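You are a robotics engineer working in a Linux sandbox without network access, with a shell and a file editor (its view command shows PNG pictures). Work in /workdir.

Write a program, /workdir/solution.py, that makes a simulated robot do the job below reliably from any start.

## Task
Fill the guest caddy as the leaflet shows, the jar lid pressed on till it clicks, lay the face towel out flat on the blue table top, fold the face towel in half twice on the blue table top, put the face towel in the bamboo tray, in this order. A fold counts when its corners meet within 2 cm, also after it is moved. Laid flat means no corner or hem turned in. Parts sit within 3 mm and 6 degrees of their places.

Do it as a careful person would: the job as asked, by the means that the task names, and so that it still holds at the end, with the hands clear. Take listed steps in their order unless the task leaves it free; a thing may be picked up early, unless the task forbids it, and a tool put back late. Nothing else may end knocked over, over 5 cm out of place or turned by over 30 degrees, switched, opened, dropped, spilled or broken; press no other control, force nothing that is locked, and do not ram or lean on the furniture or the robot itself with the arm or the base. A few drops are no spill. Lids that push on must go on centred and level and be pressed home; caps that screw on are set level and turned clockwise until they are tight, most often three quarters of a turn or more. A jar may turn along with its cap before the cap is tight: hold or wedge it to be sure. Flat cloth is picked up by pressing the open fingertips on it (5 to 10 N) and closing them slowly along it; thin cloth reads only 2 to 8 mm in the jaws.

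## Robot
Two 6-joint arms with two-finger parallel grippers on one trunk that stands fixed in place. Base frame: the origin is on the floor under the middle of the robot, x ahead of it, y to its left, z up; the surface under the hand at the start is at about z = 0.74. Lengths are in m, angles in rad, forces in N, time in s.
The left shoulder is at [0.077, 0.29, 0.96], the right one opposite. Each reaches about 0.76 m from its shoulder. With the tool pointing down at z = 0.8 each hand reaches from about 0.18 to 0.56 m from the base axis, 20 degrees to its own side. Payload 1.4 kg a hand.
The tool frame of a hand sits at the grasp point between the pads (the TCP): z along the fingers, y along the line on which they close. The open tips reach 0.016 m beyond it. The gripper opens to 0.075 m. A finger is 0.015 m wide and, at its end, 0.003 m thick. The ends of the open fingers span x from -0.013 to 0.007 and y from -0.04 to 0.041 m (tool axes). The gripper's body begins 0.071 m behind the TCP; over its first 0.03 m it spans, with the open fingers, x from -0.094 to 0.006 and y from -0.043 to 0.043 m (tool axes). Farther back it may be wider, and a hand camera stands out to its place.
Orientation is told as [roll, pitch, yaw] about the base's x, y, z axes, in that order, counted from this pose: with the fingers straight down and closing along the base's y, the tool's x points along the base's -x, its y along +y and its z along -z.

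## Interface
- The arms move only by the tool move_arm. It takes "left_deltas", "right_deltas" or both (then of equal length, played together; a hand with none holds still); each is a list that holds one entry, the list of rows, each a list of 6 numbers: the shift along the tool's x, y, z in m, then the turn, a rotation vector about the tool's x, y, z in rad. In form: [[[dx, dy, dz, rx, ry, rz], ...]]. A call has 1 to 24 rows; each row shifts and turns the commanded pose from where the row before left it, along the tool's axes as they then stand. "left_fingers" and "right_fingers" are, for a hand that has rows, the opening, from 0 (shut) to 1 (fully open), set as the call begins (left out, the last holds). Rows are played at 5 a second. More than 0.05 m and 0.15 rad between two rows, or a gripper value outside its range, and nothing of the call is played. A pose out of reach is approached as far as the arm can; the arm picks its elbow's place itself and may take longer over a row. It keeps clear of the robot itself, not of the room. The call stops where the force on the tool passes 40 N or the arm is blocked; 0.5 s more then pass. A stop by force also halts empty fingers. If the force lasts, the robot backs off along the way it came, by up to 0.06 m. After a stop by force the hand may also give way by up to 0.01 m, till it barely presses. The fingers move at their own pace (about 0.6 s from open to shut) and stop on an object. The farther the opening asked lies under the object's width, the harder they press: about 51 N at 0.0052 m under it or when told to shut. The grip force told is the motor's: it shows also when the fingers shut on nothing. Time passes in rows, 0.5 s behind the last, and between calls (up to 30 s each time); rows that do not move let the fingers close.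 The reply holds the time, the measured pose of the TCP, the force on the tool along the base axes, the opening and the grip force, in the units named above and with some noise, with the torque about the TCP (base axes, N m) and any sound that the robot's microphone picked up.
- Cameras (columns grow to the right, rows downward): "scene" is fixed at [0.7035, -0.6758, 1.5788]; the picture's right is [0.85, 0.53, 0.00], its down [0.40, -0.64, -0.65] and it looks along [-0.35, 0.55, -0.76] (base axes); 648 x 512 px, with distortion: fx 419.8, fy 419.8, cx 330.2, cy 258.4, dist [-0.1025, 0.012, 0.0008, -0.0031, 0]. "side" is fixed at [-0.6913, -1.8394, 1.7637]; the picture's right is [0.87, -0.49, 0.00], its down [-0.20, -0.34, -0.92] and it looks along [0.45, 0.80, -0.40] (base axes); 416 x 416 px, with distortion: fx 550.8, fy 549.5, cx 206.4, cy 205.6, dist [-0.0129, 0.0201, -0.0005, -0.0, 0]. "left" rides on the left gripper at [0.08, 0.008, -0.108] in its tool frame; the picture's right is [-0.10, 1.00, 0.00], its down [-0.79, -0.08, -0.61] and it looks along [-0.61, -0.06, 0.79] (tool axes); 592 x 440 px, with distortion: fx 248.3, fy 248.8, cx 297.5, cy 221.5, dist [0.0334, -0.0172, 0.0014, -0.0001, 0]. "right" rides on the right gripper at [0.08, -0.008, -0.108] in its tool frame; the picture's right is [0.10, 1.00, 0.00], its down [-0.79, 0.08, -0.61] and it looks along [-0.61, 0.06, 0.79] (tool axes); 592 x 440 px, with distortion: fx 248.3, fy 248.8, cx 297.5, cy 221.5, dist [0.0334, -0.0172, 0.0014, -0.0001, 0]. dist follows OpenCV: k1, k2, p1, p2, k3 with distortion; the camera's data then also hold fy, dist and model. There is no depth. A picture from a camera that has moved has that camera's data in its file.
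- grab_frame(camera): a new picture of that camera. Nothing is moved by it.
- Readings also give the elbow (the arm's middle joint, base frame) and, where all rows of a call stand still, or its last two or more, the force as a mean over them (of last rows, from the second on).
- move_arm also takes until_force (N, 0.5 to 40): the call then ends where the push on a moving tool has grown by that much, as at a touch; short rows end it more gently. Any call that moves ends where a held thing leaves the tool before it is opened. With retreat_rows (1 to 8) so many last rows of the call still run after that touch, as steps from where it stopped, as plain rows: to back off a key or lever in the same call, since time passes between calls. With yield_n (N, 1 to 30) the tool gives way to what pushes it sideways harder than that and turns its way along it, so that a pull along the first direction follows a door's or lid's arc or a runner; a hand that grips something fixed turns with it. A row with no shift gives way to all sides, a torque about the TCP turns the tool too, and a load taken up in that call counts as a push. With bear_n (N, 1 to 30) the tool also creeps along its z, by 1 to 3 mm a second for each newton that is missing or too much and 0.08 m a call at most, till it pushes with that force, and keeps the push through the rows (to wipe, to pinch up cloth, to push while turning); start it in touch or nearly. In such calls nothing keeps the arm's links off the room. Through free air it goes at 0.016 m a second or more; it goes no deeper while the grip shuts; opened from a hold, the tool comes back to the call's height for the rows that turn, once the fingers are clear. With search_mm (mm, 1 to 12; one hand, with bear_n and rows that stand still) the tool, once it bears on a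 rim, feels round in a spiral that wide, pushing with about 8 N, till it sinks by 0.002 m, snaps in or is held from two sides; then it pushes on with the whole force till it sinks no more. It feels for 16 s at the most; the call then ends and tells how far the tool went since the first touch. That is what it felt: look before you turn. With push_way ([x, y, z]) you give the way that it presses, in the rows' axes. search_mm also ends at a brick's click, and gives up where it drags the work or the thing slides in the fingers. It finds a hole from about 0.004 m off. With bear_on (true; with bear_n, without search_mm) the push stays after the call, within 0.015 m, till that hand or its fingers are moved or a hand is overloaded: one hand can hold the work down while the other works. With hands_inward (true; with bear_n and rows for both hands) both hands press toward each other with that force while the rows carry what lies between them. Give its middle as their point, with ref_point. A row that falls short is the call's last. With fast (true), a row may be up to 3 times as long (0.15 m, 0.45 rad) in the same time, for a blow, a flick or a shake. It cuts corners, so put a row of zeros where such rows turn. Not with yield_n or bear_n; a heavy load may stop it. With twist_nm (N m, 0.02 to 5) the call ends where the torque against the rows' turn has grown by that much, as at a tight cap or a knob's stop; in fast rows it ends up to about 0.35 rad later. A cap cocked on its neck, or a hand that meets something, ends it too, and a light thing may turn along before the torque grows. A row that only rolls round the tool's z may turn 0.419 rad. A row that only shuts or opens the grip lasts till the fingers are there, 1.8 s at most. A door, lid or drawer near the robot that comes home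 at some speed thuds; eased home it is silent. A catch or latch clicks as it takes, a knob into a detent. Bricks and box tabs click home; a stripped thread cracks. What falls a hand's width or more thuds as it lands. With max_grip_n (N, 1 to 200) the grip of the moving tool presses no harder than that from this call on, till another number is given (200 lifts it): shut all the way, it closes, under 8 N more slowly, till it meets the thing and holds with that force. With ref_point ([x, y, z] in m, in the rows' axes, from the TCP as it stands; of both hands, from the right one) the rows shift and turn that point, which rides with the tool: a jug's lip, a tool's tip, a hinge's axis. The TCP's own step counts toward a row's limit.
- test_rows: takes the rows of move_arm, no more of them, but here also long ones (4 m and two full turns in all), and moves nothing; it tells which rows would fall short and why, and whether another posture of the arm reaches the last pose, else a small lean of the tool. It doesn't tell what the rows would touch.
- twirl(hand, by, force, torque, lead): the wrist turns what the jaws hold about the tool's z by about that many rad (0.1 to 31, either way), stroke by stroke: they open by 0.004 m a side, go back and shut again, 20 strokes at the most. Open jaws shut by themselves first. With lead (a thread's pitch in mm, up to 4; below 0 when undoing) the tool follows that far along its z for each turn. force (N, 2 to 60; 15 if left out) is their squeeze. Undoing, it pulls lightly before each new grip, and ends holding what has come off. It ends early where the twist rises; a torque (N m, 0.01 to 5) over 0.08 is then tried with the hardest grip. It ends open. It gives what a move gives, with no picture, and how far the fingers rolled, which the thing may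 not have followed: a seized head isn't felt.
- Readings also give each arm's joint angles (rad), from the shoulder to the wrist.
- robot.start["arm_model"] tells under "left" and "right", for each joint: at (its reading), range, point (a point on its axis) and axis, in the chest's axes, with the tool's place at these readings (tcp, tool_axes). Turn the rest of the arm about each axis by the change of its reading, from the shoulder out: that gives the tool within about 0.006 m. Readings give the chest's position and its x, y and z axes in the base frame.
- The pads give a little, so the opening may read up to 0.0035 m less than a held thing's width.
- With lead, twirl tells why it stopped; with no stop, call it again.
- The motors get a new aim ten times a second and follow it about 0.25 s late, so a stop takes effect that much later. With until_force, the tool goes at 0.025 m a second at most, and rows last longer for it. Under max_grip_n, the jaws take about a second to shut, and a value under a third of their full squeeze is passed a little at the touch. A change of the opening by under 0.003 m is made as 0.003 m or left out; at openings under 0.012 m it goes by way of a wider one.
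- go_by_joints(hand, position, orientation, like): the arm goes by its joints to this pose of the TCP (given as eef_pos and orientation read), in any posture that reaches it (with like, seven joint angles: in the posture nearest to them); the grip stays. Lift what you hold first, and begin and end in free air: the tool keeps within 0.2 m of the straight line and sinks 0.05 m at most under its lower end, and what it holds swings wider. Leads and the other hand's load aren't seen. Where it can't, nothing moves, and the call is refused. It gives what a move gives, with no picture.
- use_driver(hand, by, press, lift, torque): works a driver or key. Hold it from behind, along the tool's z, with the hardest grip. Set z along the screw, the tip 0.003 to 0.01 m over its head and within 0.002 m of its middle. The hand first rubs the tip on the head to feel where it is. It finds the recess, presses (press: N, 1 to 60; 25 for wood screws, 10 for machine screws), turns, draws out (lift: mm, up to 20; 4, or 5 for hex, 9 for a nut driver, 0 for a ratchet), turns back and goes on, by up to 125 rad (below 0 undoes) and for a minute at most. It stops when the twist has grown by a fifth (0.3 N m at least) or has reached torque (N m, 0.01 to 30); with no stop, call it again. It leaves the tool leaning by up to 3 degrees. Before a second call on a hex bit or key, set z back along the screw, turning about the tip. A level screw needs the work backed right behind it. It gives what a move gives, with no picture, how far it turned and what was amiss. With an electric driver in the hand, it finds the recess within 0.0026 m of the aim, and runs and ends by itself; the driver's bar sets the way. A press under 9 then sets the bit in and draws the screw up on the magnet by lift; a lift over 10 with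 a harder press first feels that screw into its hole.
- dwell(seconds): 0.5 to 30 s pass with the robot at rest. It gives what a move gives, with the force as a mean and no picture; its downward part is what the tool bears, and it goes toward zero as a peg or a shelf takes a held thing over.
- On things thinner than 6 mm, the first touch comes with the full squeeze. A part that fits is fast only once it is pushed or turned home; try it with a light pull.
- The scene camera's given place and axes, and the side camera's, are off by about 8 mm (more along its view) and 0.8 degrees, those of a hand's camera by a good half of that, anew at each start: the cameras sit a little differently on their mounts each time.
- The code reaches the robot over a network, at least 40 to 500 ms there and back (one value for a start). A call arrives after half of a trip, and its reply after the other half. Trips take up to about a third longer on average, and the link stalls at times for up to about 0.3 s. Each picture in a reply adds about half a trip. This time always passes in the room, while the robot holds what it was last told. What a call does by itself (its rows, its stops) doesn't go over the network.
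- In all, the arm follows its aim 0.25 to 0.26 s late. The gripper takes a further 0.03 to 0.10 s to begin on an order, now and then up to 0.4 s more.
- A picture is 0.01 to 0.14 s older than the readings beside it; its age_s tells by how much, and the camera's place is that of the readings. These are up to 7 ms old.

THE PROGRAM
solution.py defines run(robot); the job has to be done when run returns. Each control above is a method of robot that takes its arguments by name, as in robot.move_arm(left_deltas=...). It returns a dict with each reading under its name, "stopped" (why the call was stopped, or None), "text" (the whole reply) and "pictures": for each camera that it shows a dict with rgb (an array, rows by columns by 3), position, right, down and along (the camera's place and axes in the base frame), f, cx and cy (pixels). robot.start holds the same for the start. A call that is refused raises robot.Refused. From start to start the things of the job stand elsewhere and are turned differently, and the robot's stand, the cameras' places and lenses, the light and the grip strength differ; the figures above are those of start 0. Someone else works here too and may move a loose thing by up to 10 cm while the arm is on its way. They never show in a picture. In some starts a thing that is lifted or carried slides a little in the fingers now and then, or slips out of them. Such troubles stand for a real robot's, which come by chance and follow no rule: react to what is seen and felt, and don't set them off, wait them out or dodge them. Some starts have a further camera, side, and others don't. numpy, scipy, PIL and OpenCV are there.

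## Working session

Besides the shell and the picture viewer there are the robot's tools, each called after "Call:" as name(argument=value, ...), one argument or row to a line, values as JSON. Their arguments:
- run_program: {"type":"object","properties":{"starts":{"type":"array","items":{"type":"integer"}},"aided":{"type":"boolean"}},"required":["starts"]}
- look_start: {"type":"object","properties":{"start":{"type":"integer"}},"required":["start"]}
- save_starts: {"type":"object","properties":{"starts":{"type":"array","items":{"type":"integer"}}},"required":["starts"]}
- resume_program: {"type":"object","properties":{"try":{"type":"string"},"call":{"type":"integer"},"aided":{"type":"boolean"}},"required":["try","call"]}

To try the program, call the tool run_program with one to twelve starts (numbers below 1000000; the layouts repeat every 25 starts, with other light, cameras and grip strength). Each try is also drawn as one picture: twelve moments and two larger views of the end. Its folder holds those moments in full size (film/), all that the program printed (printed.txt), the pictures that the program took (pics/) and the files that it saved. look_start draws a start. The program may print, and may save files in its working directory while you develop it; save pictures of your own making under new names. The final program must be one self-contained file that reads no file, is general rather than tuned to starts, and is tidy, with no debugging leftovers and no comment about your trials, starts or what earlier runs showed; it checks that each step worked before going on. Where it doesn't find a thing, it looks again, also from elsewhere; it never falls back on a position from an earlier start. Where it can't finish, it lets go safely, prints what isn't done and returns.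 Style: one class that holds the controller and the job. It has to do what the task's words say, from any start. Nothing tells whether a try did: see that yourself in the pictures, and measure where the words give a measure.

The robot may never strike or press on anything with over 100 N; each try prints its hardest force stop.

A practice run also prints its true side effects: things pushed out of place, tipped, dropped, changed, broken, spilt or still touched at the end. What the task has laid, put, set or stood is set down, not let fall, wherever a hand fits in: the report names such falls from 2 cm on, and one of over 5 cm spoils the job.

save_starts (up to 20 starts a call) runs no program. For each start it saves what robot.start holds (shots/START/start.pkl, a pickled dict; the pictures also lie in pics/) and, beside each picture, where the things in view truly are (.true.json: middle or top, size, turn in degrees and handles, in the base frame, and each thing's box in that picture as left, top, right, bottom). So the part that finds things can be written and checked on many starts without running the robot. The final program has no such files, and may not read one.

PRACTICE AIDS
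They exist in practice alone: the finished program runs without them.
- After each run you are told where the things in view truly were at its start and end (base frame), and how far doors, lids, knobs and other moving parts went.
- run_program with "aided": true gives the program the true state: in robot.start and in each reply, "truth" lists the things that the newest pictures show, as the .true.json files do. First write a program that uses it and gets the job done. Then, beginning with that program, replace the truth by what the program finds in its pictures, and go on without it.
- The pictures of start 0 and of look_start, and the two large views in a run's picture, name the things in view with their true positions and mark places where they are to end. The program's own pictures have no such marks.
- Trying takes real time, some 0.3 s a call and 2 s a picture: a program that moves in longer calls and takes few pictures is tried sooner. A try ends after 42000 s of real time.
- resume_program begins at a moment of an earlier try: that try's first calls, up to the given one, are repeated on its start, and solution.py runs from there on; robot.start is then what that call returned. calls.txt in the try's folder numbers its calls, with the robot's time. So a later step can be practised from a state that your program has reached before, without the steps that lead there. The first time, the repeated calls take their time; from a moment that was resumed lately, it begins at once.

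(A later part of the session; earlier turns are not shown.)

```bash
cd /workdir; wc -l src/*.py; cat src/70_towel.py
```

```text
    27 src/00_head.py
   139 src/10_geom.py
   117 src/20_shapes.py
   318 src/30_vision.py
   203 src/35_cloth.py
   123 src/37_body.py
   217 src/50_core.py
   130 src/55_move.py
   138 src/57_plan.py
   133 src/60_find.py
   327 src/65_parts.py
   487 src/70_towel.py
    30 src/90_job.py
  2389 total

    # ------------------------------------------------------------------------ handling cloth

    def see_towel(self, points, z=CLOTH):
        """The towel's whole outline, from as many places as that takes; it is expected at points."""
        views, cloth = [], None
        for hand in ("right", "left") * 3:
            wider = points + 0.02 * unit(points - points.mean(0))
            self.park(OTHER[hand])
            self.travel({hand: self.vantage(hand, np.insert(wider, 2, TABLE, 1))}, OPENING)
            views.append(self.look(hand))
            cloth = cloth_outline(views, z)
            if cloth is None:
                points = self.towel_place() + [0.03, 0.15 * (len(views) % 3 - 1)]
            elif cloth.seen.mean() < 0.985:
                beyond = cloth.points[~cloth.seen][::5]
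                points = np.vstack([beyond + 0.02 * unit(beyond - cloth.middle), cloth.points[::60]])
            elif len(views) < 2 and all(neat_corners(cloth, n) is None for n in range(3)):
                points = cloth.points[::20]
            else:
                break
        if cloth is None:
            raise Trouble("cannot find the towel")
        low, high = cloth.points.min(0), cloth.points.max(0)
        self.heap = solid(at((low + high) / 2, TABLE), np.eye(3), (*(high - low) / 2, 0.04))
        return cloth

    def towel_place(self):
        """Corners of the freest square for the flat towel: near left, near right, far right and
        far left."""
        solids, best = self.solids(), (-np.inf, None)
        columns = [Record(**{**vars(box), "half": box.half + 0.1 * UP}) for box in solids]
        square = TOWEL / 2 * np.array([[-1, 1], [-1, -1], [1, -1], [1, 1]])
        sheet = block(square[1:3, 0] + [0.0, DRAG / 2], square[2:, 1], (0.0, 0.0), 0.02)
        camera = block((-0.025, 0.045), (0.21, 0.26), (0.075, 0.075))   # as the left side is taken
        shoulders = np.array([self.arms[hand].points[0, :2] for hand in HANDS + HANDS[::-1]])
        edge = self.table_front or self.things["tray"].p[0] - SHAPES["tray"].size[0]
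        front = max(edge + 0.01, STAND.half[0] + 0.03)
        wanted = [0.025 if box is self.leaflet else 0.02 + 1.3 * box.half[2] for box in solids]
        for x, y, yaw in product(front + np.arange(0.15, 0.24, 0.005), np.arange(-0.3, 0.15, 0.007),
                                 (0.0, -0.1, 0.1, -0.2)):
            corners = square @ yawed(yaw)[:2, :2].T + [x, y]
            far = norm(corners - shoulders).max()
            near = corners[:, 0].min()
            value = min(near - front, 0.022) + 0.15 * min(near, 0.28) - 0.4 * max(far - 0.62, 0.0) \
                - 0.01 * far - 0.04 * abs(yaw)
            if value > best[0]:
                room = gaps(sheet @ yawed(yaw).T + [x, y, CLOTH], columns)
                value -= (0.4 * np.maximum(wanted - room, 0) + 2 * np.maximum(0.008 - room, 0)).sum()
                value -= 0.5 * max(0.01 - gaps(camera @ yawed(yaw).T + [x, y, CLOTH], solids).min(), 0)
                best = max(best, (value, corners), key=lambda option: option[0])
        return best[1]

    def tip(self, hand):
        p, axes = self.pose(hand)
        return p + axes @ TIP

    def attitude(self, hand):
        """Yaw, pitch and roll of a hand."""
        p, axes = self.pose(hand)
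        yaw, roll, back = Rotation.from_matrix(axes @ DOWN).as_euler("ZXY")
        return np.array([self.facing(hand, p, yaw), -back, roll])

    def facing(self, hand, p, yaw):
        """The same yaw, counted within half a turn of the arm's bearing."""
        return self.bearing(hand, p) + wrap(yaw - self.bearing(hand, p))

    def spot(self, hand, corners, tip, yaw, roll=0.0, opening=PINCH, pitches=PITCHES, but=()):
        """The fingers' ends at a place by some corners, the hand as upright as can be; or None."""
        yaw = self.facing(hand, tip, yaw)
        for pitch in sorted(pitches, key=abs):
            if self.room(hand, tip_at(tip, tool_axes(yaw, pitch, roll)), opening, 0.04,
                         self.solids(*but)) > 0.006:
                return Record(corners=[Record(**vars(corner)) for corner in corners], tip=tip,
                              attitude=np.array([yaw, pitch, roll]),
                              cost=abs(pitch) + 0.1 * abs(yaw - self.bearing(hand, tip)))
        return None

    def aloft(self, hand, tips, attitudes):
        """Poses with the fingers' ends at the tips, leaning where the arm needs it."""
        def pose(i, lean):
            across = turned_left(unit(tips[i][:2] - self.arms[hand].points[0, :2]))
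            return tip_at(tips[i], rot(-lean * at(across, 0.0)) @ tool_axes(*attitudes[i]))

        def least_lean(i):
            leans = sorted(np.arange(-0.6, 1.5, 0.1), key=abs)
            for solids in (self.solids("tray"), []):
                for lean in leans:
                    if self.room(hand, pose(i, lean), 0.01, 0.0, solids) > 0.005:
                        return lean
            return 0.0

        leans = np.array([least_lean(i) for i in range(len(tips))])
        slope = 0.1 * np.abs(np.arange(len(tips))[:, None] - np.arange(len(tips)))
        leans = np.maximum((leans - slope).max(1), 0.0) + np.minimum((leans + slope).min(1), 0.0)
        return [pose(i, lean) for i, lean in enumerate(leans)]

    def carry(self, lines, attitudes, step, **options):
        """Takes the fingers' ends along lines of as many points, in step with each other, while
        each hand turns evenly to an attitude."""
        lines = {hand: np.array([self.tip(hand), *line]) for hand, line in lines.items()}
        turns = {hand: (self.attitude(hand), attitudes[hand]) for hand in lines}
        run = np.cumsum([0.0, *np.max([norm(np.diff(line, axis=0)) for line in lines.values()], 0)])
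        count = max(run[-1] / step, *(norm(last - first) / 0.12 for first, last in turns.values()))
        shares = np.linspace(0.0, 1.0, int(count) + 2)[1:]
        stop = self.move({hand: self.aloft(
            hand, np.column_stack([np.interp(shares * run[-1], run, values) for values in line.T]),
            turns[hand][0] + np.outer(shares, turns[hand][1] - turns[hand][0]))
            for hand, line in lines.items()}, step=0.07, **options)
        if stop:
            raise Trouble(stop)

    def sight(self, spots, finder, opening=PINCH):
        """Looks at the spots' corners from just above, and moves the spots along with them."""
        for _ in range(2):
            self.travel({hand: self.aloft(
                hand, [at(np.mean([c.xy + INSET * c.inward for c in spot.corners], 0), CLOTH + 0.055)],
                [spot.attitude * [1, 1, 0]])[0] for hand, spot in spots.items()}, opening)
            moved = 0.0
            for hand, spot in spots.items():
                view = self.look(hand)
                for corner in spot.corners:
                    shift = finder(view, corner) - corner.xy
                    corner.xy, moved = corner.xy + shift, max(moved, norm(shift))
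                    spot.tip = spot.tip + at(shift / len(spot.corners), 0.0)
            if moved < 0.015:
                break

    def press_on(self, poses, opening, force, over):
        """Sets open fingers down at poses, from a well found place so high over them."""
        self.move({hand: [raised(pose, 0.04), raised(pose, over)] for hand, pose in poses.items()},
                  step=0.02, fingers=dict.fromkeys(poses, opening))
        for hand, pose in poses.items():
            self.settle(hand, raised(pose, over), 0.0015, 2)
        stop = self.move({hand: [pose] for hand, pose in poses.items()}, step=0.008, press=force,
                         rest=1)
        if stop:
            raise Trouble(stop)

    def holds_cloth(self, hand, layers=1):
        return SQUEEZED[layers] < self.reading[hand + "_opening"] < 0.02

    def pinch(self, spots, finder=near_corner, tries=3, opening=PINCH):
        """Presses the open fingers on the cloth and shuts them; after a miss, farther in."""
        for _ in range(tries):
            self.sight(spots, finder, opening)
            poses = {hand: pose_of(spot) for hand, spot in spots.items()}
            self.press_on(poses, opening, 6.0, 0.03)
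            self.grip(dict.fromkeys(spots, 0.0), max_grip_n=50.0)
            self.move({hand: [raised(pose, 0.015)] for hand, pose in poses.items()}, step=0.01)
            spots = {hand: spot for hand, spot in spots.items() if not self.holds_cloth(hand)}
            if not spots:
                return
            self.withdraw(spots)
            for spot in spots.values():
                spot.tip = spot.tip + at(0.006 * np.mean([c.inward for c in spot.corners], 0), 0.0)
        raise Trouble("missed the towel")

    def scoop(self, spot, inward, layers, opening, depth):
        """The right hand takes all layers at an edge: the hand leans, and its lower finger slides
        along the table and so deep under the edge as the fingers shut.  Gives the way from the
        spot's corner to the fingers."""
        hand, thickness = "right", LAYER * layers
        self.sight({hand: spot}, partial(square_corner, z=TABLE + thickness / 2 + 0.002), OPENING)
        p, axes = pose_of(spot)
        upper = np.sign(spot.attitude[2]) * axes[:, 1]
        self.press_on({hand: (p + at(-0.007 * inward, 0.0) + opening / 2 * upper, axes)},
                      opening, 7.0, thickness + 0.004)
        shut = p + at(depth * inward, 0.8 * thickness - 0.002) + 0.002 * upper
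        q = reach(self.true_arm(hand), shut, axes)[0]
        way = q + self.give(hand, q, -7.0 * UP) - self.aims[hand]
        stop = self.play({hand: self.aims[hand] + np.outer(np.linspace(0.2, 1.0, 5), way)},
                         {hand: 0.0}, max_grip_n=50.0)
        if stop or not self.holds_cloth(hand, layers):
            self.let_slip({hand: -depth * inward}, 0.8 * opening)
            raise Trouble(stop or "missed a layer of the towel")
        return self.tip(hand)[:2] - spot.corners[0].xy

    def edge_spot(self, corner, inward, along, far, roll, opening):
        """Where the right hand begins to scoop an edge, so far along it from a corner."""
        spot = self.spot("right", [Record(xy=corner, inward=unit(inward + along))],
                         at(corner + far * along, TABLE), heading(np.sign(roll) * inward) - np.pi / 2,
                         roll, opening, but=["tray"])
        if spot is None:
            raise Trouble("no way to take the towel's edge")
        self.park("left")
        return spot

    def let_slip(self, outwards, opening=0.03):
        """Opens the fingers a little and draws them off the cloth, so far outwards and then up."""
        self.grip(dict.fromkeys(outwards, opening), rows=2)
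        self.carry({hand: [self.tip(hand) + at(share * way, rise)
                           for share, rise in ((0.45, 0.003), (1.0, 0.015), (1.3, 0.06))]
                    for hand, way in outwards.items()},
                   {hand: self.attitude(hand) for hand in outwards}, 0.009)

    def withdraw(self, hands):
        """Opens the fingers and lifts the hands clear of the cloth."""
        self.grip(dict.fromkeys(hands, PINCH), rows=2)
        self.move({hand: [self.lifted(hand, self.pose(hand), 0.84)] for hand in hands}, step=0.02)

    def put_cloth_down(self, square, ends=HANDS):
        """Draws out over the square what still hangs from the hands, and lets go of it; ends
        tells which hand goes to the near left corner and which to the near right."""
        hanging = [hand for hand in HANDS if self.holds_cloth(hand) and self.tip(hand)[2] > TABLE + 0.04]
        lines, ahead = {}, unit(square[3] - square[0])
        for hand, corner in zip(ends, corners_of(square)):
            # Cloth that hangs from one corner is drawn on the slant, which squares one of its hems.
            way, most = (ahead, 0.24) if len(hanging) > 1 else (1.13 * corner.inward - 0.2 * ahead, 0.34)
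            xy, z = corner.xy + 0.04 * corner.inward, self.tip(hand)[2]
            far = next((far for far in np.arange(min(z - TABLE, most), 0.0, -0.02)
                        if norm(xy + far * way - self.arms[hand].points[0, :2]) < 0.68), 0.0)
            lines[hand] = [at(xy + far * way, z), at(xy, TABLE + 0.02)]
        with suppress(Trouble):
            if hanging:
                self.carry({hand: lines[hand] for hand in hanging},
                           {hand: self.attitude(hand) * [1, 0, 0] for hand in hanging}, 0.02)
        with suppress(Trouble):
            self.withdraw(HANDS)

    # ------------------------------------------------------------------------ spreading the towel

    def take_spot(self, hand, corner, twist, inset=INSET, but=()):
        return self.spot(hand, [corner], at(corner.xy + inset * corner.inward, CLOTH),
                         heading(corner.inward) + SIDE[hand] * twist, but=but)

    def put_spot(self, hand, corner, twist):
        """Where a hand that took a corner with this twist has it just above its place."""
        yaw = heading(corner.inward) + SIDE[hand] * twist
        shutting = yawed(yaw)[:2, 1]
        across = np.sign(shutting @ corner.inward) * shutting
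        tip = at(corner.xy + (INSET + 0.003) * corner.inward + BITE * across, TABLE + 0.015)
        spot = self.spot(hand, [corner], tip, yaw, opening=0.025)
        return spot and Record(**vars(spot), outward=-0.018 * across)

    def pair(self, options):
        """The cheapest of each hand's options that keep the arms apart on their way; or None."""
        shares = np.linspace(0.0, 1.0, 4)
        for plan in sorted((dict(zip(options, choice)) for choice in product(*options.values())),
                           key=plan_cost):
            takes, puts = ([getattr(plan[hand], end) for hand in HANDS] for end in ("take", "put"))
            lines = swung([spot.tip for spot in takes], [spot.tip for spot in puts], shares)
            if all(self.apart({hand: tip_at(at(line[i], CLOTH), tool_axes(
                    *take.attitude + share * (put.attitude - take.attitude)))
                    for hand, line, take, put in zip(HANDS, lines, takes, puts)}, PINCH) > 0.02
                   for i, share in enumerate(shares)):
                return plan
        return None

    def plan_lay(self, hem, square):
        """How the hands take a hem and lay it along the near side of the square; or None.  With
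        its ends the other way round, the towel is turned over."""
        plans = []
        for over in (0, 1):
            options = {hand: [] for hand in HANDS}
            for hand, end, goal in zip(HANDS, np.roll(hem.ends, over), corners_of(square)):
                for twist, cost in TWISTS.items():
                    take = self.take_spot(hand, end, twist + over * np.pi / 2)
                    put = take and self.put_spot(hand, goal, twist)
                    if put:
                        cost *= max(1.0, end.turn / 1.6)
                        options[hand].append(Record(take=take, put=put,
                                                    cost=cost + take.cost + put.cost + 0.3 * over))
            plans.append(self.pair(options))
        return min(filter(None, plans), key=plan_cost, default=None)

    def best_lay(self, cloth, square):
        """The plan for the surest hem that needs little turning and was not tried in vain; or None."""
        best = (6.0, None)
        for hem in hems(cloth)[:8]:
            a, b = (end.xy for end in hem.ends)
            again = sum(norm((a + b) / 2 - middle) < 0.04 for middle in self.hems_tried)
            doubt = hem.doubt + again * (0.3 if cloth.area > 0.9 * TOWEL ** 2 else 1.2) \
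                + 0.4 * abs(wrap(heading(b - a) - heading(square[1] - square[0])))
            plan = doubt < best[0] - 0.3 and self.plan_lay(hem, square)
            if plan and doubt + 0.4 * plan_cost(plan) < best[0]:
                best = doubt + 0.4 * plan_cost(plan), plan
        return best[1]

    def lay(self, plan, square):
        """Lifts the towel by a hem till it hangs, and draws it out on the table towards the robot."""
        takes, puts = ({hand: getattr(plan[hand], end) for hand in HANDS} for end in ("take", "put"))
        ahead = unit(square[3] - square[0])
        lengths = {hand: (square[3] - puts[hand].tip[:2]) @ ahead for hand in HANDS}

        def over(hand, far, height):
            return at(puts[hand].tip[:2] + far * ahead, TABLE + height)

        beyond = next((far for far in np.arange(DRAG + 0.025, 0.02, -0.01) if all(
            norm((over(hand, lengths[hand] + far, 0.0) - self.arms[hand].points[0])[:2]) < 0.695
            for hand in HANDS)), 0.02)
        self.pinch(takes)
        lines = swung([self.tip(hand) for hand in HANDS], [over(hand, 0.12, 0.0) for hand in HANDS],
                      (0.0, 0.3, 0.65, 1.0))
        tops = {hand: np.array([(self.bearing(hand, over(hand, 0.3, 0.0)) + 2 * put.attitude[0]) / 3,
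                                0.0, 0.0]) for hand, put in puts.items()}
        self.carry({hand: [*map(at, line, TABLE + np.array([0.06, 0.11, 0.15, 0.19])),
                           over(hand, 0.2, 0.33), over(hand, lengths[hand] + beyond, 0.31)]
                    for hand, line in zip(HANDS, lines)}, tops, 0.025, rest=6)
        self.carry({hand: [over(hand, *station) for station in (
            (length + beyond, length + 0.025), (length + beyond - 0.005, length + 0.01),
            (length + beyond - 0.105, length - 0.035), (0.05, 0.04), (0.02, 0.02), (0.0, 0.015))]
            for hand, length in lengths.items()}, {hand: puts[hand].attitude for hand in HANDS}, 0.02)
        self.let_slip({hand: put.outward for hand, put in puts.items()})

    def tug(self, corners, square, height, end=None):
        """Lifts the towel so high by the first of the corners that a hand can take, and draws it
        to an end of the square's near side, by default that hand's own."""
        for corner in corners:
            hands = sorted(HANDS, key=lambda hand: norm(self.arms[hand].points[0, :2] - corner.xy))
            for hand, twist in product(hands, TWISTS):
                take = self.take_spot(hand, corner, twist, INSET + 0.004, ["tray"])
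                if take:
                    self.park(OTHER[hand])
                    self.pinch({hand: take})
                    xy, middle = self.tip(hand)[:2], square.mean(0)
                    yaw = self.bearing(hand, middle) if height > 0.1 else take.attitude[0]
                    self.carry({hand: [at(xy + share * height * (middle - xy), TABLE + rise * height)
                                       for share, rise in ((0.8, 0.4), (2.0, 1.0))]},
                               {hand: np.array([yaw, 0.0, 0.0])}, 0.025)
                    return self.put_cloth_down(square, HANDS[::1 if end in (None, hand) else -1])
        raise Trouble("no way to take the towel")

    def spread_out(self, cloth, square):
        """One step towards a flat towel: lays it out by a hem, draws in a hem that is too far off,
        or shakes other corners out."""
        plan = self.best_lay(cloth, square)
        if plan:
            self.hems_tried.append(np.mean([plan[hand].take.corners[0].xy for hand in HANDS], 0))
            self.lay(plan, square)
            self.hems_tried.append(square[:2].mean(0))
            return
        self.hems_tried, self.tugs = [], self.tugs + 1
        near = [hem for hem in hems(cloth)[:2] if hem.doubt < 2.5
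                and unit(hem.ends[1].xy - hem.ends[0].xy) @ unit(square[1] - square[0]) > 0.5]
        if near and self.tugs % 3:
            hand, corner = max(zip(HANDS, near[0].ends),
                               key=lambda end: norm(self.arms[end[0]].points[0, :2] - end[1].xy))
            self.tug([corner], square, 0.05, hand)
        else:
            corners = sorted(cloth_corners(cloth), key=lambda corner: corner.doubt)
            corners += [Record(xy=xy, inward=unit(cloth.middle - xy)) for xy in cloth.points[::120]]
            self.tug(np.roll(corners, -(self.tugs // 2 % 4)), square, 0.36)

    # ------------------------------------------------------------------------ folding the towel

    def crease_place(self, square):
        """The middle of the first crease and the way from there to the hems: close to the tray,
        and turned where the right hand needs that to get round the left end."""
        rim = self.things["tray"].p[1] + SHAPES["tray"].size[1]
        ahead = yawed(np.clip(2.5 * (rim + 0.34), 0.0, 0.3))[:2, 0]
        corner = [max(square[:2, 0].min(), STAND.half[0] + 0.15) + TOWEL * ahead[1],
                  max(rim + 0.035 - 0.075 * ahead[1], -0.36)]
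        return corner + TOWEL / 2 * turned_left(ahead), ahead

    def side_spot(self, hand, ends, away):
        """Where a hand draws up a ridge across the middle of the side between two corners."""
        inward = -SIDE[hand] * turned_left(away)
        middle = (ends[0].xy + ends[1].xy) / 2 + (0.001 + 0.001 * SIDE[hand]) * away
        for inset, twist in SIDE_HOLDS:
            spot = self.spot(hand, ends, at(middle + inset * inward, CLOTH), heading(inward) + twist,
                             pitches=(0.3, 0.45, 0.6, 0.7))
            if spot:
                return spot
        raise Trouble("no way to take the towel's side")

    def fold_once(self, flat, square, opening=0.04):
        """Both hands lift the towel by the middles of its sides and lay it down doubled, its
        crease towards the robot.  Gives the corners where it is to be expected."""
        corners, away = corners_of(flat), unit(flat[2:].sum(0) - flat[:2].sum(0))
        spots = {"left": self.side_spot("left", corners[::3], away),
                 "right": self.side_spot("right", corners[1:3], away)}
        self.pinch(spots, square_corner, 1, opening)
        if any(self.reading[hand + "_opening"] > 0.0065 for hand in HANDS):
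            raise Trouble("the towel is pleated between the fingers")
        span = norm(self.tip("left") - self.tip("right"))
        crease, ahead = self.crease_place(square)
        left = turned_left(ahead)

        def along(*stations):
            return {hand: [at(crease + SIDE[hand] * span / 2 * left + far * ahead, TABLE + height)
                           for far, height in stations] for hand in HANDS}

        def leaning(roll):
            return {hand: np.array([heading(ahead) - SIDE[hand] * np.pi / 2, spot.attitude[1],
                                    SIDE[hand] * roll]) for hand, spot in spots.items()}

        lines = swung([self.tip(hand) for hand in HANDS],
                      [line[0] for line in along((0.235, 0.0)).values()], (0.0, 0.0, 0.3, 0.65, 1.0))
        self.carry({hand: [*map(at, line, TABLE + np.array([0.06, 0.15, 0.165, 0.165, 0.165]))]
                    for hand, line in zip(HANDS, lines)}, leaning(0.2), 0.015, rest=6)
        self.carry(along((0.225, 0.15), (0.155, 0.118), (0.118, 0.1)), leaning(0.55), 0.012)
        self.carry(along((0.058, 0.045), (0.03, 0.024), (0.005, 0.016)), leaning(0.7), 0.012)
        self.let_slip({hand: -0.025 * ahead + SIDE[hand] * 0.012 * left for hand in HANDS})
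        return crease + TOWEL / 2 * np.array([left, -left, ahead - left, ahead + left])

    def fold_again(self, half, square, opening=0.036, roll=0.33, depth=0.03, far=0.06, inside=0.007,
                   height=0.095, put_roll=0.85, low=0.02):
        """The right hand turns the left half of the doubled towel over onto the right half."""
        hand, left = "right", unit(half[[0, 3]].sum(0) - half[1:3].sum(0))
        ahead = -turned_left(left)
        spot = self.edge_spot(half[3], -left, -ahead, far, -roll, opening)
        beside = (self.scoop(spot, -left, 2, opening, depth) @ ahead + 0.001) * ahead
        goal, start = Record(xy=half[2], inward=unit(left - ahead)), self.tip(hand)

        def arc(shares):
            end = at(goal.xy + beside + inside * left, TABLE + low)
            return [start + share * (end - start) + height * np.sin(np.pi * share) * UP
                    for share in shares]

        def leaning(roll):
            return {hand: np.array([*spot.attitude[:2], roll])}

        put_roll = next((roll for roll in np.arange(put_roll, 0.35, -0.1) if self.room(
            hand, tip_at(arc([1.0])[0], tool_axes(*leaning(roll)[hand])), 0.024, 0.0,
            self.solids()) > 0.003), 0.35)
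        self.carry({hand: arc(np.linspace(0.05, 0.5, 10))}, leaning(0.25), 0.015)
        goal.xy = square_corner(self.look(hand), goal, CLOTH + 0.003)
        self.carry({hand: arc(np.linspace(0.55, 1.0, 10))}, leaning(put_roll), 0.012)
        self.let_slip({hand: -0.028 * left}, 0.024)
        return goal.xy + TOWEL / 2 * np.array([left - ahead, -ahead, 0 * ahead, left])

    def put_in_tray(self, quarter, square, far=0.055, put_roll=0.5, opening=0.052, roll=0.45, depth=0.026):
        """Lifts the folded towel by its open side and draws it out in the tray."""
        hand, left = "right", unit(quarter[[0, 3]].sum(0) - quarter[1:3].sum(0))
        self.travel({hand: self.lifted(hand, (self.things["tray"].p + [-0.07, 0.0, 0.22],
                                              tool_axes(0.0, 0.1)), 0.0)}, OPENING)
        if "tray" not in self.look(hand).landmarks:
            del self.things["tray"]
            self.find(["tray"], [hand])
        spot = self.edge_spot(quarter[2], left, turned_left(left), far, roll, opening)
        beside = self.scoop(spot, left, 4, opening, depth) @ turned_left(left)
        tip, tray = self.tip(hand), self.things["tray"]
        self.carry({hand: [tip + at(far * left, height) for far, height in
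                           ((0.02, 0.06), (0.07, 0.14), (0.09, 0.18))]},
                   {hand: spot.attitude * [1, 1, 0.5]}, 0.015)
        ahead = yawed(wrap(heading(tray.axes[:, 0]), np.pi / 2))[:2, 0]
        start = tray.p[:2] - (norm(quarter[2] - quarter[1]) / 2 - beside) * turned_left(ahead)

        def lead(stations, roll, step, **options):
            self.carry({hand: [at(start + far * ahead, TABLE + height) for far, height in stations]},
                       {hand: np.array([heading(ahead) - np.pi / 2, spot.attitude[1], roll])}, step,
                       **options)

        lead([(0.085, 0.19)], 0.3, 0.02, rest=3)
        lead([(0.085, 0.16), (0.055, 0.115), (-0.005, 0.06), (-0.035, 0.035), (-0.052, 0.027)],
             put_roll, 0.012)
        self.let_slip({hand: -0.024 * ahead})
        return tray.p[:2] + ring(0.1, 0.1, 0.0, 0.0, 4)[:, :2]

    def in_tray(self, cloth):
        tray = self.things["tray"]
        return np.abs((cloth.points - tray.p[:2]) @ tray.axes[:2, :2]).max() < 0.108

    def shake_open(self, cloth, square):
        """Lifts a towel whose folding went wrong by the corner at which its layers are free."""
        way = np.array([-1.0 if self.in_tray(cloth) else 1.0, -1.0])
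        points = cloth.points[::40][np.argsort(-cloth.points[::40] @ way)]
        corners = sorted(cloth_corners(cloth), key=lambda corner: -corner.xy @ way)
        self.tug(corners + [Record(xy=xy, inward=unit(cloth.middle - xy)) for xy in points], square, 0.36)

    def do_towel(self):
        """Looks after each step whether the towel lies as it should.  A step that has left it as it
        was is tried again; where it has come to lie otherwise, all begins anew."""
        steps = (self.fold_once, self.fold_again, self.put_in_tray)
        square = self.towel_place()
        points, done, tries, spoilt = square + [0.04, 0.0], 0, 0, 0
        for _ in range(40):
            try:
                cloth = self.see_towel(points, CLOTH + (0.0, 0.003, 0.008, 0.012)[done])
                slack = 0.003 * spoilt * bool(done) + 0.008 * (done == 3)
                points, corners = cloth.points[::20], neat_corners(cloth, min(done, 2), slack)
                if corners is not None and self.in_tray(cloth) == (done == 3) and tries < 3:
                    if done == 3:
                        return
                    tries, self.hems_tried = tries + 1, []
                    points = steps[done](corners, square)
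                    done, tries = done + 1, 0
                    continue
                folded = done > 0
                points = square = self.towel_place()
                done, tries, spoilt = 0, 0, spoilt + folded
                (self.shake_open if folded else self.spread_out)(cloth, square)
            except Trouble as trouble:
                print("Towel:", trouble)
                self.put_cloth_down(square)
        raise Trouble("the towel is not folded and in the tray")
```

```bash
cd /workdir; cat src/35_cloth.py; cat src/90_job.py
```

```text
# ---------------------------------------------------------------------------- cloth

TOWEL = 0.295           # length of a hem
CLOTH = TABLE + 0.004   # level of a single layer
LAYER = 0.006           # how much each layer adds where the cloth lies loosely
PINCH = 0.042           # opening of the fingers as they come down on cloth
INSET = 0.017           # how far inside a corner they come down
BITE = 0.017            # how much cloth the inner finger draws in as they shut across an edge
DRAG = 0.06             # how far the towel is dragged as it is laid, which unrolls its far hem
SQUEEZED = {1: 0.0018, 2: 0.0031, 4: 0.0073}   # least opening of jaws that hold so many layers
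# Turns of a hand from the way that leads into a corner, each with its cost.  The fingers shut
# square to a hem, since on the slant the weave gives; best across the hem that is lifted.
TWISTS = {-0.8: 0.0, 2.35: 0.1, 0.8: 1.2, -2.35: 1.3}
# How far inside the middle of a side a hand may take it, and how far turned; the best first.
SIDE_HOLDS = sorted(product((0.025, 0.035, 0.045), np.linspace(-0.6, 0.6, 9)),
                    key=lambda hold: hold[0] + 0.05 * abs(hold[1]))
# After no, one and two folds: the towel's sides, by how much they may be too short and too long,
# and how far its outline may stray from them.
FOLDED = [((TOWEL, TOWEL), 0.012, 0.03, 0.012), ((TOWEL, 0.147), 0.015, 0.02, 0.016),
          ((0.15, 0.15), 0.02, 0.025, 0.02)]
PLAN = np.moveaxis(np.mgrid[0.08:0.9:0.001, -0.7:0.5:0.001], 0, -1)


def plan_map(views, images, z):
    """The views' images laid on the level z and blended, and where any view shows that level."""
    coarse = np.dstack([PLAN[2::5, 2::5], np.full_like(PLAN[2::5, 2::5, 0], z)])
    total, weight = np.zeros((2,) + PLAN.shape[:2], np.float32)
    for view, image in zip(views, images):
        pixels, far = (cv2.resize(values.astype(np.float32), PLAN.shape[1::-1])
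                       for values in (project(view, coarse), norm(coarse - view.place)))
        shown = 1 - cv2.dilate(view.own, np.ones((7, 7), np.uint8)).astype(np.float32)
        shown[:2] = shown[-2:] = shown[:, :2] = shown[:, -2:] = 0.0
        trust = sample(shown, pixels) / far ** 8
        total += trust * sample(image.astype(np.float32), pixels)
        weight += trust
    return total / np.maximum(weight, 1e-6), weight > 0


def straight_edge(before, after):
    """The ends of the longest straight line at which one map gives way to the other along x."""
    change = cv2.blur(np.roll(before, 5, 0) * np.roll(after, -5, 0), (3, 5))[:, ::4]
    points = PLAN[:, ::4][(change > 0.4) & (change == maximum_filter1d(change, 15, 0))]
    best = points[:0]
    for yaw in np.arange(-0.6, 0.6, 0.01):
        across = points @ yawed(yaw)[:2, 0]
        counts, limits = np.histogram(across, np.arange(-0.3, 1.2, 0.004))
        mine = points[np.abs(across - limits[np.argmax(counts[1:] + counts[:-1]) + 1]) < 0.005]
        best = max(best, mine, key=len)
    if len(best) < 25:
        return None
    middle, way = line_through(best[np.argsort(best[:, 1])])
    return middle + np.percentile((best - middle) @ way, [2, 98])[:, None] * way


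def cloth_outline(views, z=CLOTH):
    """The towel's outline on the table, anticlockwise and a point a millimetre, or None.

    It holds what all views agree on, which leaves out cloth that only stands in the line of
    sight.  seen tells for each point whether the views show what lies beyond it.
    """
    share, known = np.ones(PLAN.shape[:2], np.float32), np.zeros(PLAN.shape[:2], bool)
    for view in views:
        near = cv2.dilate(colour_mask(view, ["towel"]), np.ones((5, 5), np.uint8)) > 0.5
        yellow, shown = plan_map([view], [np.clip(-view.blue - view.red, 0, 1) * near], z)
        share, known = np.where(shown, np.minimum(share, yellow), share), known | shown
    mask = cv2.GaussianBlur(share * known, (0, 0), 1.0) > 0.5
    mask = cv2.morphologyEx(mask.astype(np.uint8), cv2.MORPH_OPEN, np.ones((3, 3), np.uint8))
    contours = cv2.findContours(mask, cv2.RETR_EXTERNAL, cv2.CHAIN_APPROX_NONE)[0]
    contour = max(contours, key=cv2.contourArea, default=None)
    if contour is None or cv2.contourArea(contour) < 1500:
        return None
    points = PLAN[0, 0] + 0.001 * gaussian_filter1d(contour[:, 0, ::-1].astype(float), 1.5, axis=0,
                                                    mode="wrap")
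    area = cv2.contourArea(points.astype(np.float32), oriented=True)
    points = resampled(points if area > 0 else points[::-1], 0.001)[0]
    known = cv2.erode(known.astype(np.uint8), np.ones((9, 9), np.uint8))
    i, j = np.round((points - PLAN[0, 0]) / 0.001).astype(int).T
    return Record(points=points, seen=known[i, j] > 0, area=abs(area), middle=points.mean(0))


def line_through(points):
    """A point on the line that fits the points best, and its way from the first to the last."""
    middle = points.mean(0)
    way = np.linalg.svd(points - middle, full_matrices=False)[2][0]
    return middle, way * np.sign(way @ (points[-1] - points[0]))


def crossing(line, other):
    (p, way), (q, other_way) = line, other
    normal = turned_left(other_way)
    return p + way * ((q - p) @ normal) / (way @ normal)


def bends(cloth, arm=18):
    """How far the outline turns to the left at each point, judged over arm millimetres."""
    ahead = np.roll(cloth.points, -arm, 0) - cloth.points
    behind = cloth.points - np.roll(cloth.points, arm, 0)
    return np.arctan2((turned_left(behind) * ahead).sum(1), (behind * ahead).sum(1))


def cloth_corners(cloth):
    """The outline's sharp corners in their order, each with the way that leads into the cloth
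    and a doubt that it is a true corner which lies flat and alone."""
    turn, wide, corners = bends(cloth), bends(cloth, 45), []
    for i in np.flatnonzero((turn > 0.7) & (turn == maximum_filter1d(turn, 31, mode="wrap"))):
        around = np.arange(i - 30, i + 31) % len(turn)
        if cloth.seen[around[18:-18]].all():
            points = cloth.points[around]
            inward = unit(unit(points[0] - points[30]) + unit(points[-1] - points[30]))
            doubt = 2 * max(0.0, 1.2 - turn[i], turn[i] - 2.0) + 2 * max(0.0, 1.3 - wide[i])
            corners.append(Record(index=i, xy=points[30], inward=inward, doubt=doubt, turn=turn[i]))
    return corners


def hems(cloth):
    """Pairs of corners that may be the ends of a hem, in the outline's order, the likeliest first."""
    corners, turn, found = cloth_corners(cloth), bends(cloth), []
    for a, b in permutations(corners, 2):
        between = np.arange(a.index, a.index + (b.index - a.index) % len(turn)) % len(turn)
        inner, short = turn[between[20:-20]], TOWEL - 0.001 * len(between)
        if abs(short) < 0.07:
            doubt = (a.doubt + b.doubt + abs(short) / 0.025
                     + 2 * max(0.0, inner.max() - 0.6) + 3 * max(0.0, -inner.min() - 0.3))
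            found.append(Record(ends=(a, b), doubt=doubt))
    return sorted(found, key=lambda hem: hem.doubt)


def near_corner(view, corner):
    """A sharp corner of a single layer, as a near view shows it."""
    cloth = cloth_outline([view])
    if cloth is not None:
        misfit, xy = min(((norm(c.xy - corner.xy) + 0.015 * (c.doubt + norm(c.inward - corner.inward)),
                           tuple(c.xy)) for c in cloth_corners(cloth)), default=(np.inf, None))
        if misfit < 0.055:
            return np.array(xy)
        if norm(cloth.points - corner.xy).min() < 0.012:
            return corner.xy
    raise Trouble("the towel is not where it was seen")


def square_corner(view, corner, z=CLOTH):
    """Where the outermost edges of all layers would meet at a corner, as a near view shows it."""
    cloth, xy = cloth_outline([view], z), corner.xy
    sides = unit(corner.inward + np.outer([1.0, -1.0], turned_left(corner.inward)))
    for window in (0.08, 0.06, 0.05):
        local = np.empty((0, 2)) if cloth is None else (cloth.points[cloth.seen] - xy) @ sides.T
        local = local[(np.abs(local) < window).all(1)]
        if len(local) < 50:
            raise Trouble("the towel is not where it was seen")
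        xy = xy + np.percentile(local, 8, axis=0) @ sides
    return xy


def quadrangle(cloth):
    """The four straight sides that fit the outline: their corners in order, and for each corner
    how far the cloth stays away from it; misfit is how far the outline strays from the sides."""
    points = cloth.points
    corners = cv2.boxPoints(cv2.minAreaRect((points * 1000).astype(np.float32))) / 1000.0
    corners = corners[np.argsort([heading(corner - cloth.middle) for corner in corners])]
    for _ in range(3):
        ways = np.roll(corners, -1, 0) - corners
        along = ((points[:, None] - corners) * ways).sum(-1) / norm(ways) ** 2
        off = np.abs(((points[:, None] - corners) * turned_left(unit(ways))).sum(-1))
        sides = []
        for i in range(4):
            mine = (off.argmin(1) == i) & (np.abs(along[:, i] - 0.5) < 0.42) & cloth.seen
            if mine.sum() < 30:
                return None
            sides.append(line_through(points[mine]))
        corners = np.array([crossing(sides[i - 1], sides[i]) for i in range(4)])
    corners = np.roll(corners, -np.argmin(corners @ [1.0, -1.0]), 0)
    return Record(corners=corners, sides=norm(np.roll(corners, -1, 0) - corners),
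                  missing=norm(points[:, None] - corners).min(0),
                  misfit=off.min(1)[cloth.seen].max())


def corners_of(points):
    """The corners of a rectangle, each with the way that halves its angle."""
    inward = unit(unit(np.roll(points, 1, 0) - points) + unit(np.roll(points, -1, 0) - points))
    return [Record(xy=xy, inward=way, turn=np.pi / 2) for xy, way in zip(points, inward)]


def neat_corners(cloth, folds, slack=0.0):
    """The corners, from near left by way of near right, of a towel that lies flat or is neatly
    folded so many times; else None."""
    shape, (sides, short, long, stray) = quadrangle(cloth), FOLDED[folds]
    if (shape is None or cloth.seen.mean() < 0.9 or shape.misfit > stray + slack
            or shape.missing.max() > 1.2 * stray + slack):
        return None
    extra = shape.sides - np.tile(sides, 2)
    return shape.corners if -short - slack < extra.min() and extra.max() < long + slack else None


def swung(first, last, shares):
    """The two ends of a hem on their way from one place to another, at shares of that way."""
    (a, b), (c, d), shares = np.array(first)[:, :2], np.array(last)[:, :2], np.array(shares)
    angles = heading(b - a) + shares * wrap(heading(d - c) - heading(b - a))
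    lengths = norm(b - a) + shares * (norm(d - c) - norm(b - a))
    half = (lengths / 2 * np.array([np.cos(angles), np.sin(angles)])).T
    middles = (a + b + np.outer(shares, c + d - a - b)) / 2
    return middles - half, middles + half

    # ------------------------------------------------------------------------ the job

    def look_around(self):
        with suppress(Trouble):
            self.find([*LANDMARK, *SEATS], HANDS)
        if any(name not in self.things for name in LANDMARK):
            raise Trouble("cannot find the caddy and the tray")
        self.park("right")

    def do_job(self):
        steps = [("find the things", self.look_around)]
        steps += [(f"put the {name} in its place", partial(self.seat_part, name)) for name in SEATS]
        steps += [("fold the towel and put it in the tray", self.do_towel)]
        try:
            while steps:
                steps[0][1]()
                del steps[0]
        except (Trouble, self.robot.Refused) as trouble:
            print(f"Giving up: {trouble}.  Not done:", "; ".join(words for words, _ in steps))
        else:
            print("The job is done.")
        with suppress(Trouble, self.robot.Refused):
            if self.held:
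                self.free_hand()
            self.park(*HANDS)


def run(robot):
    GuestCaddyJob(robot).do_job()
```

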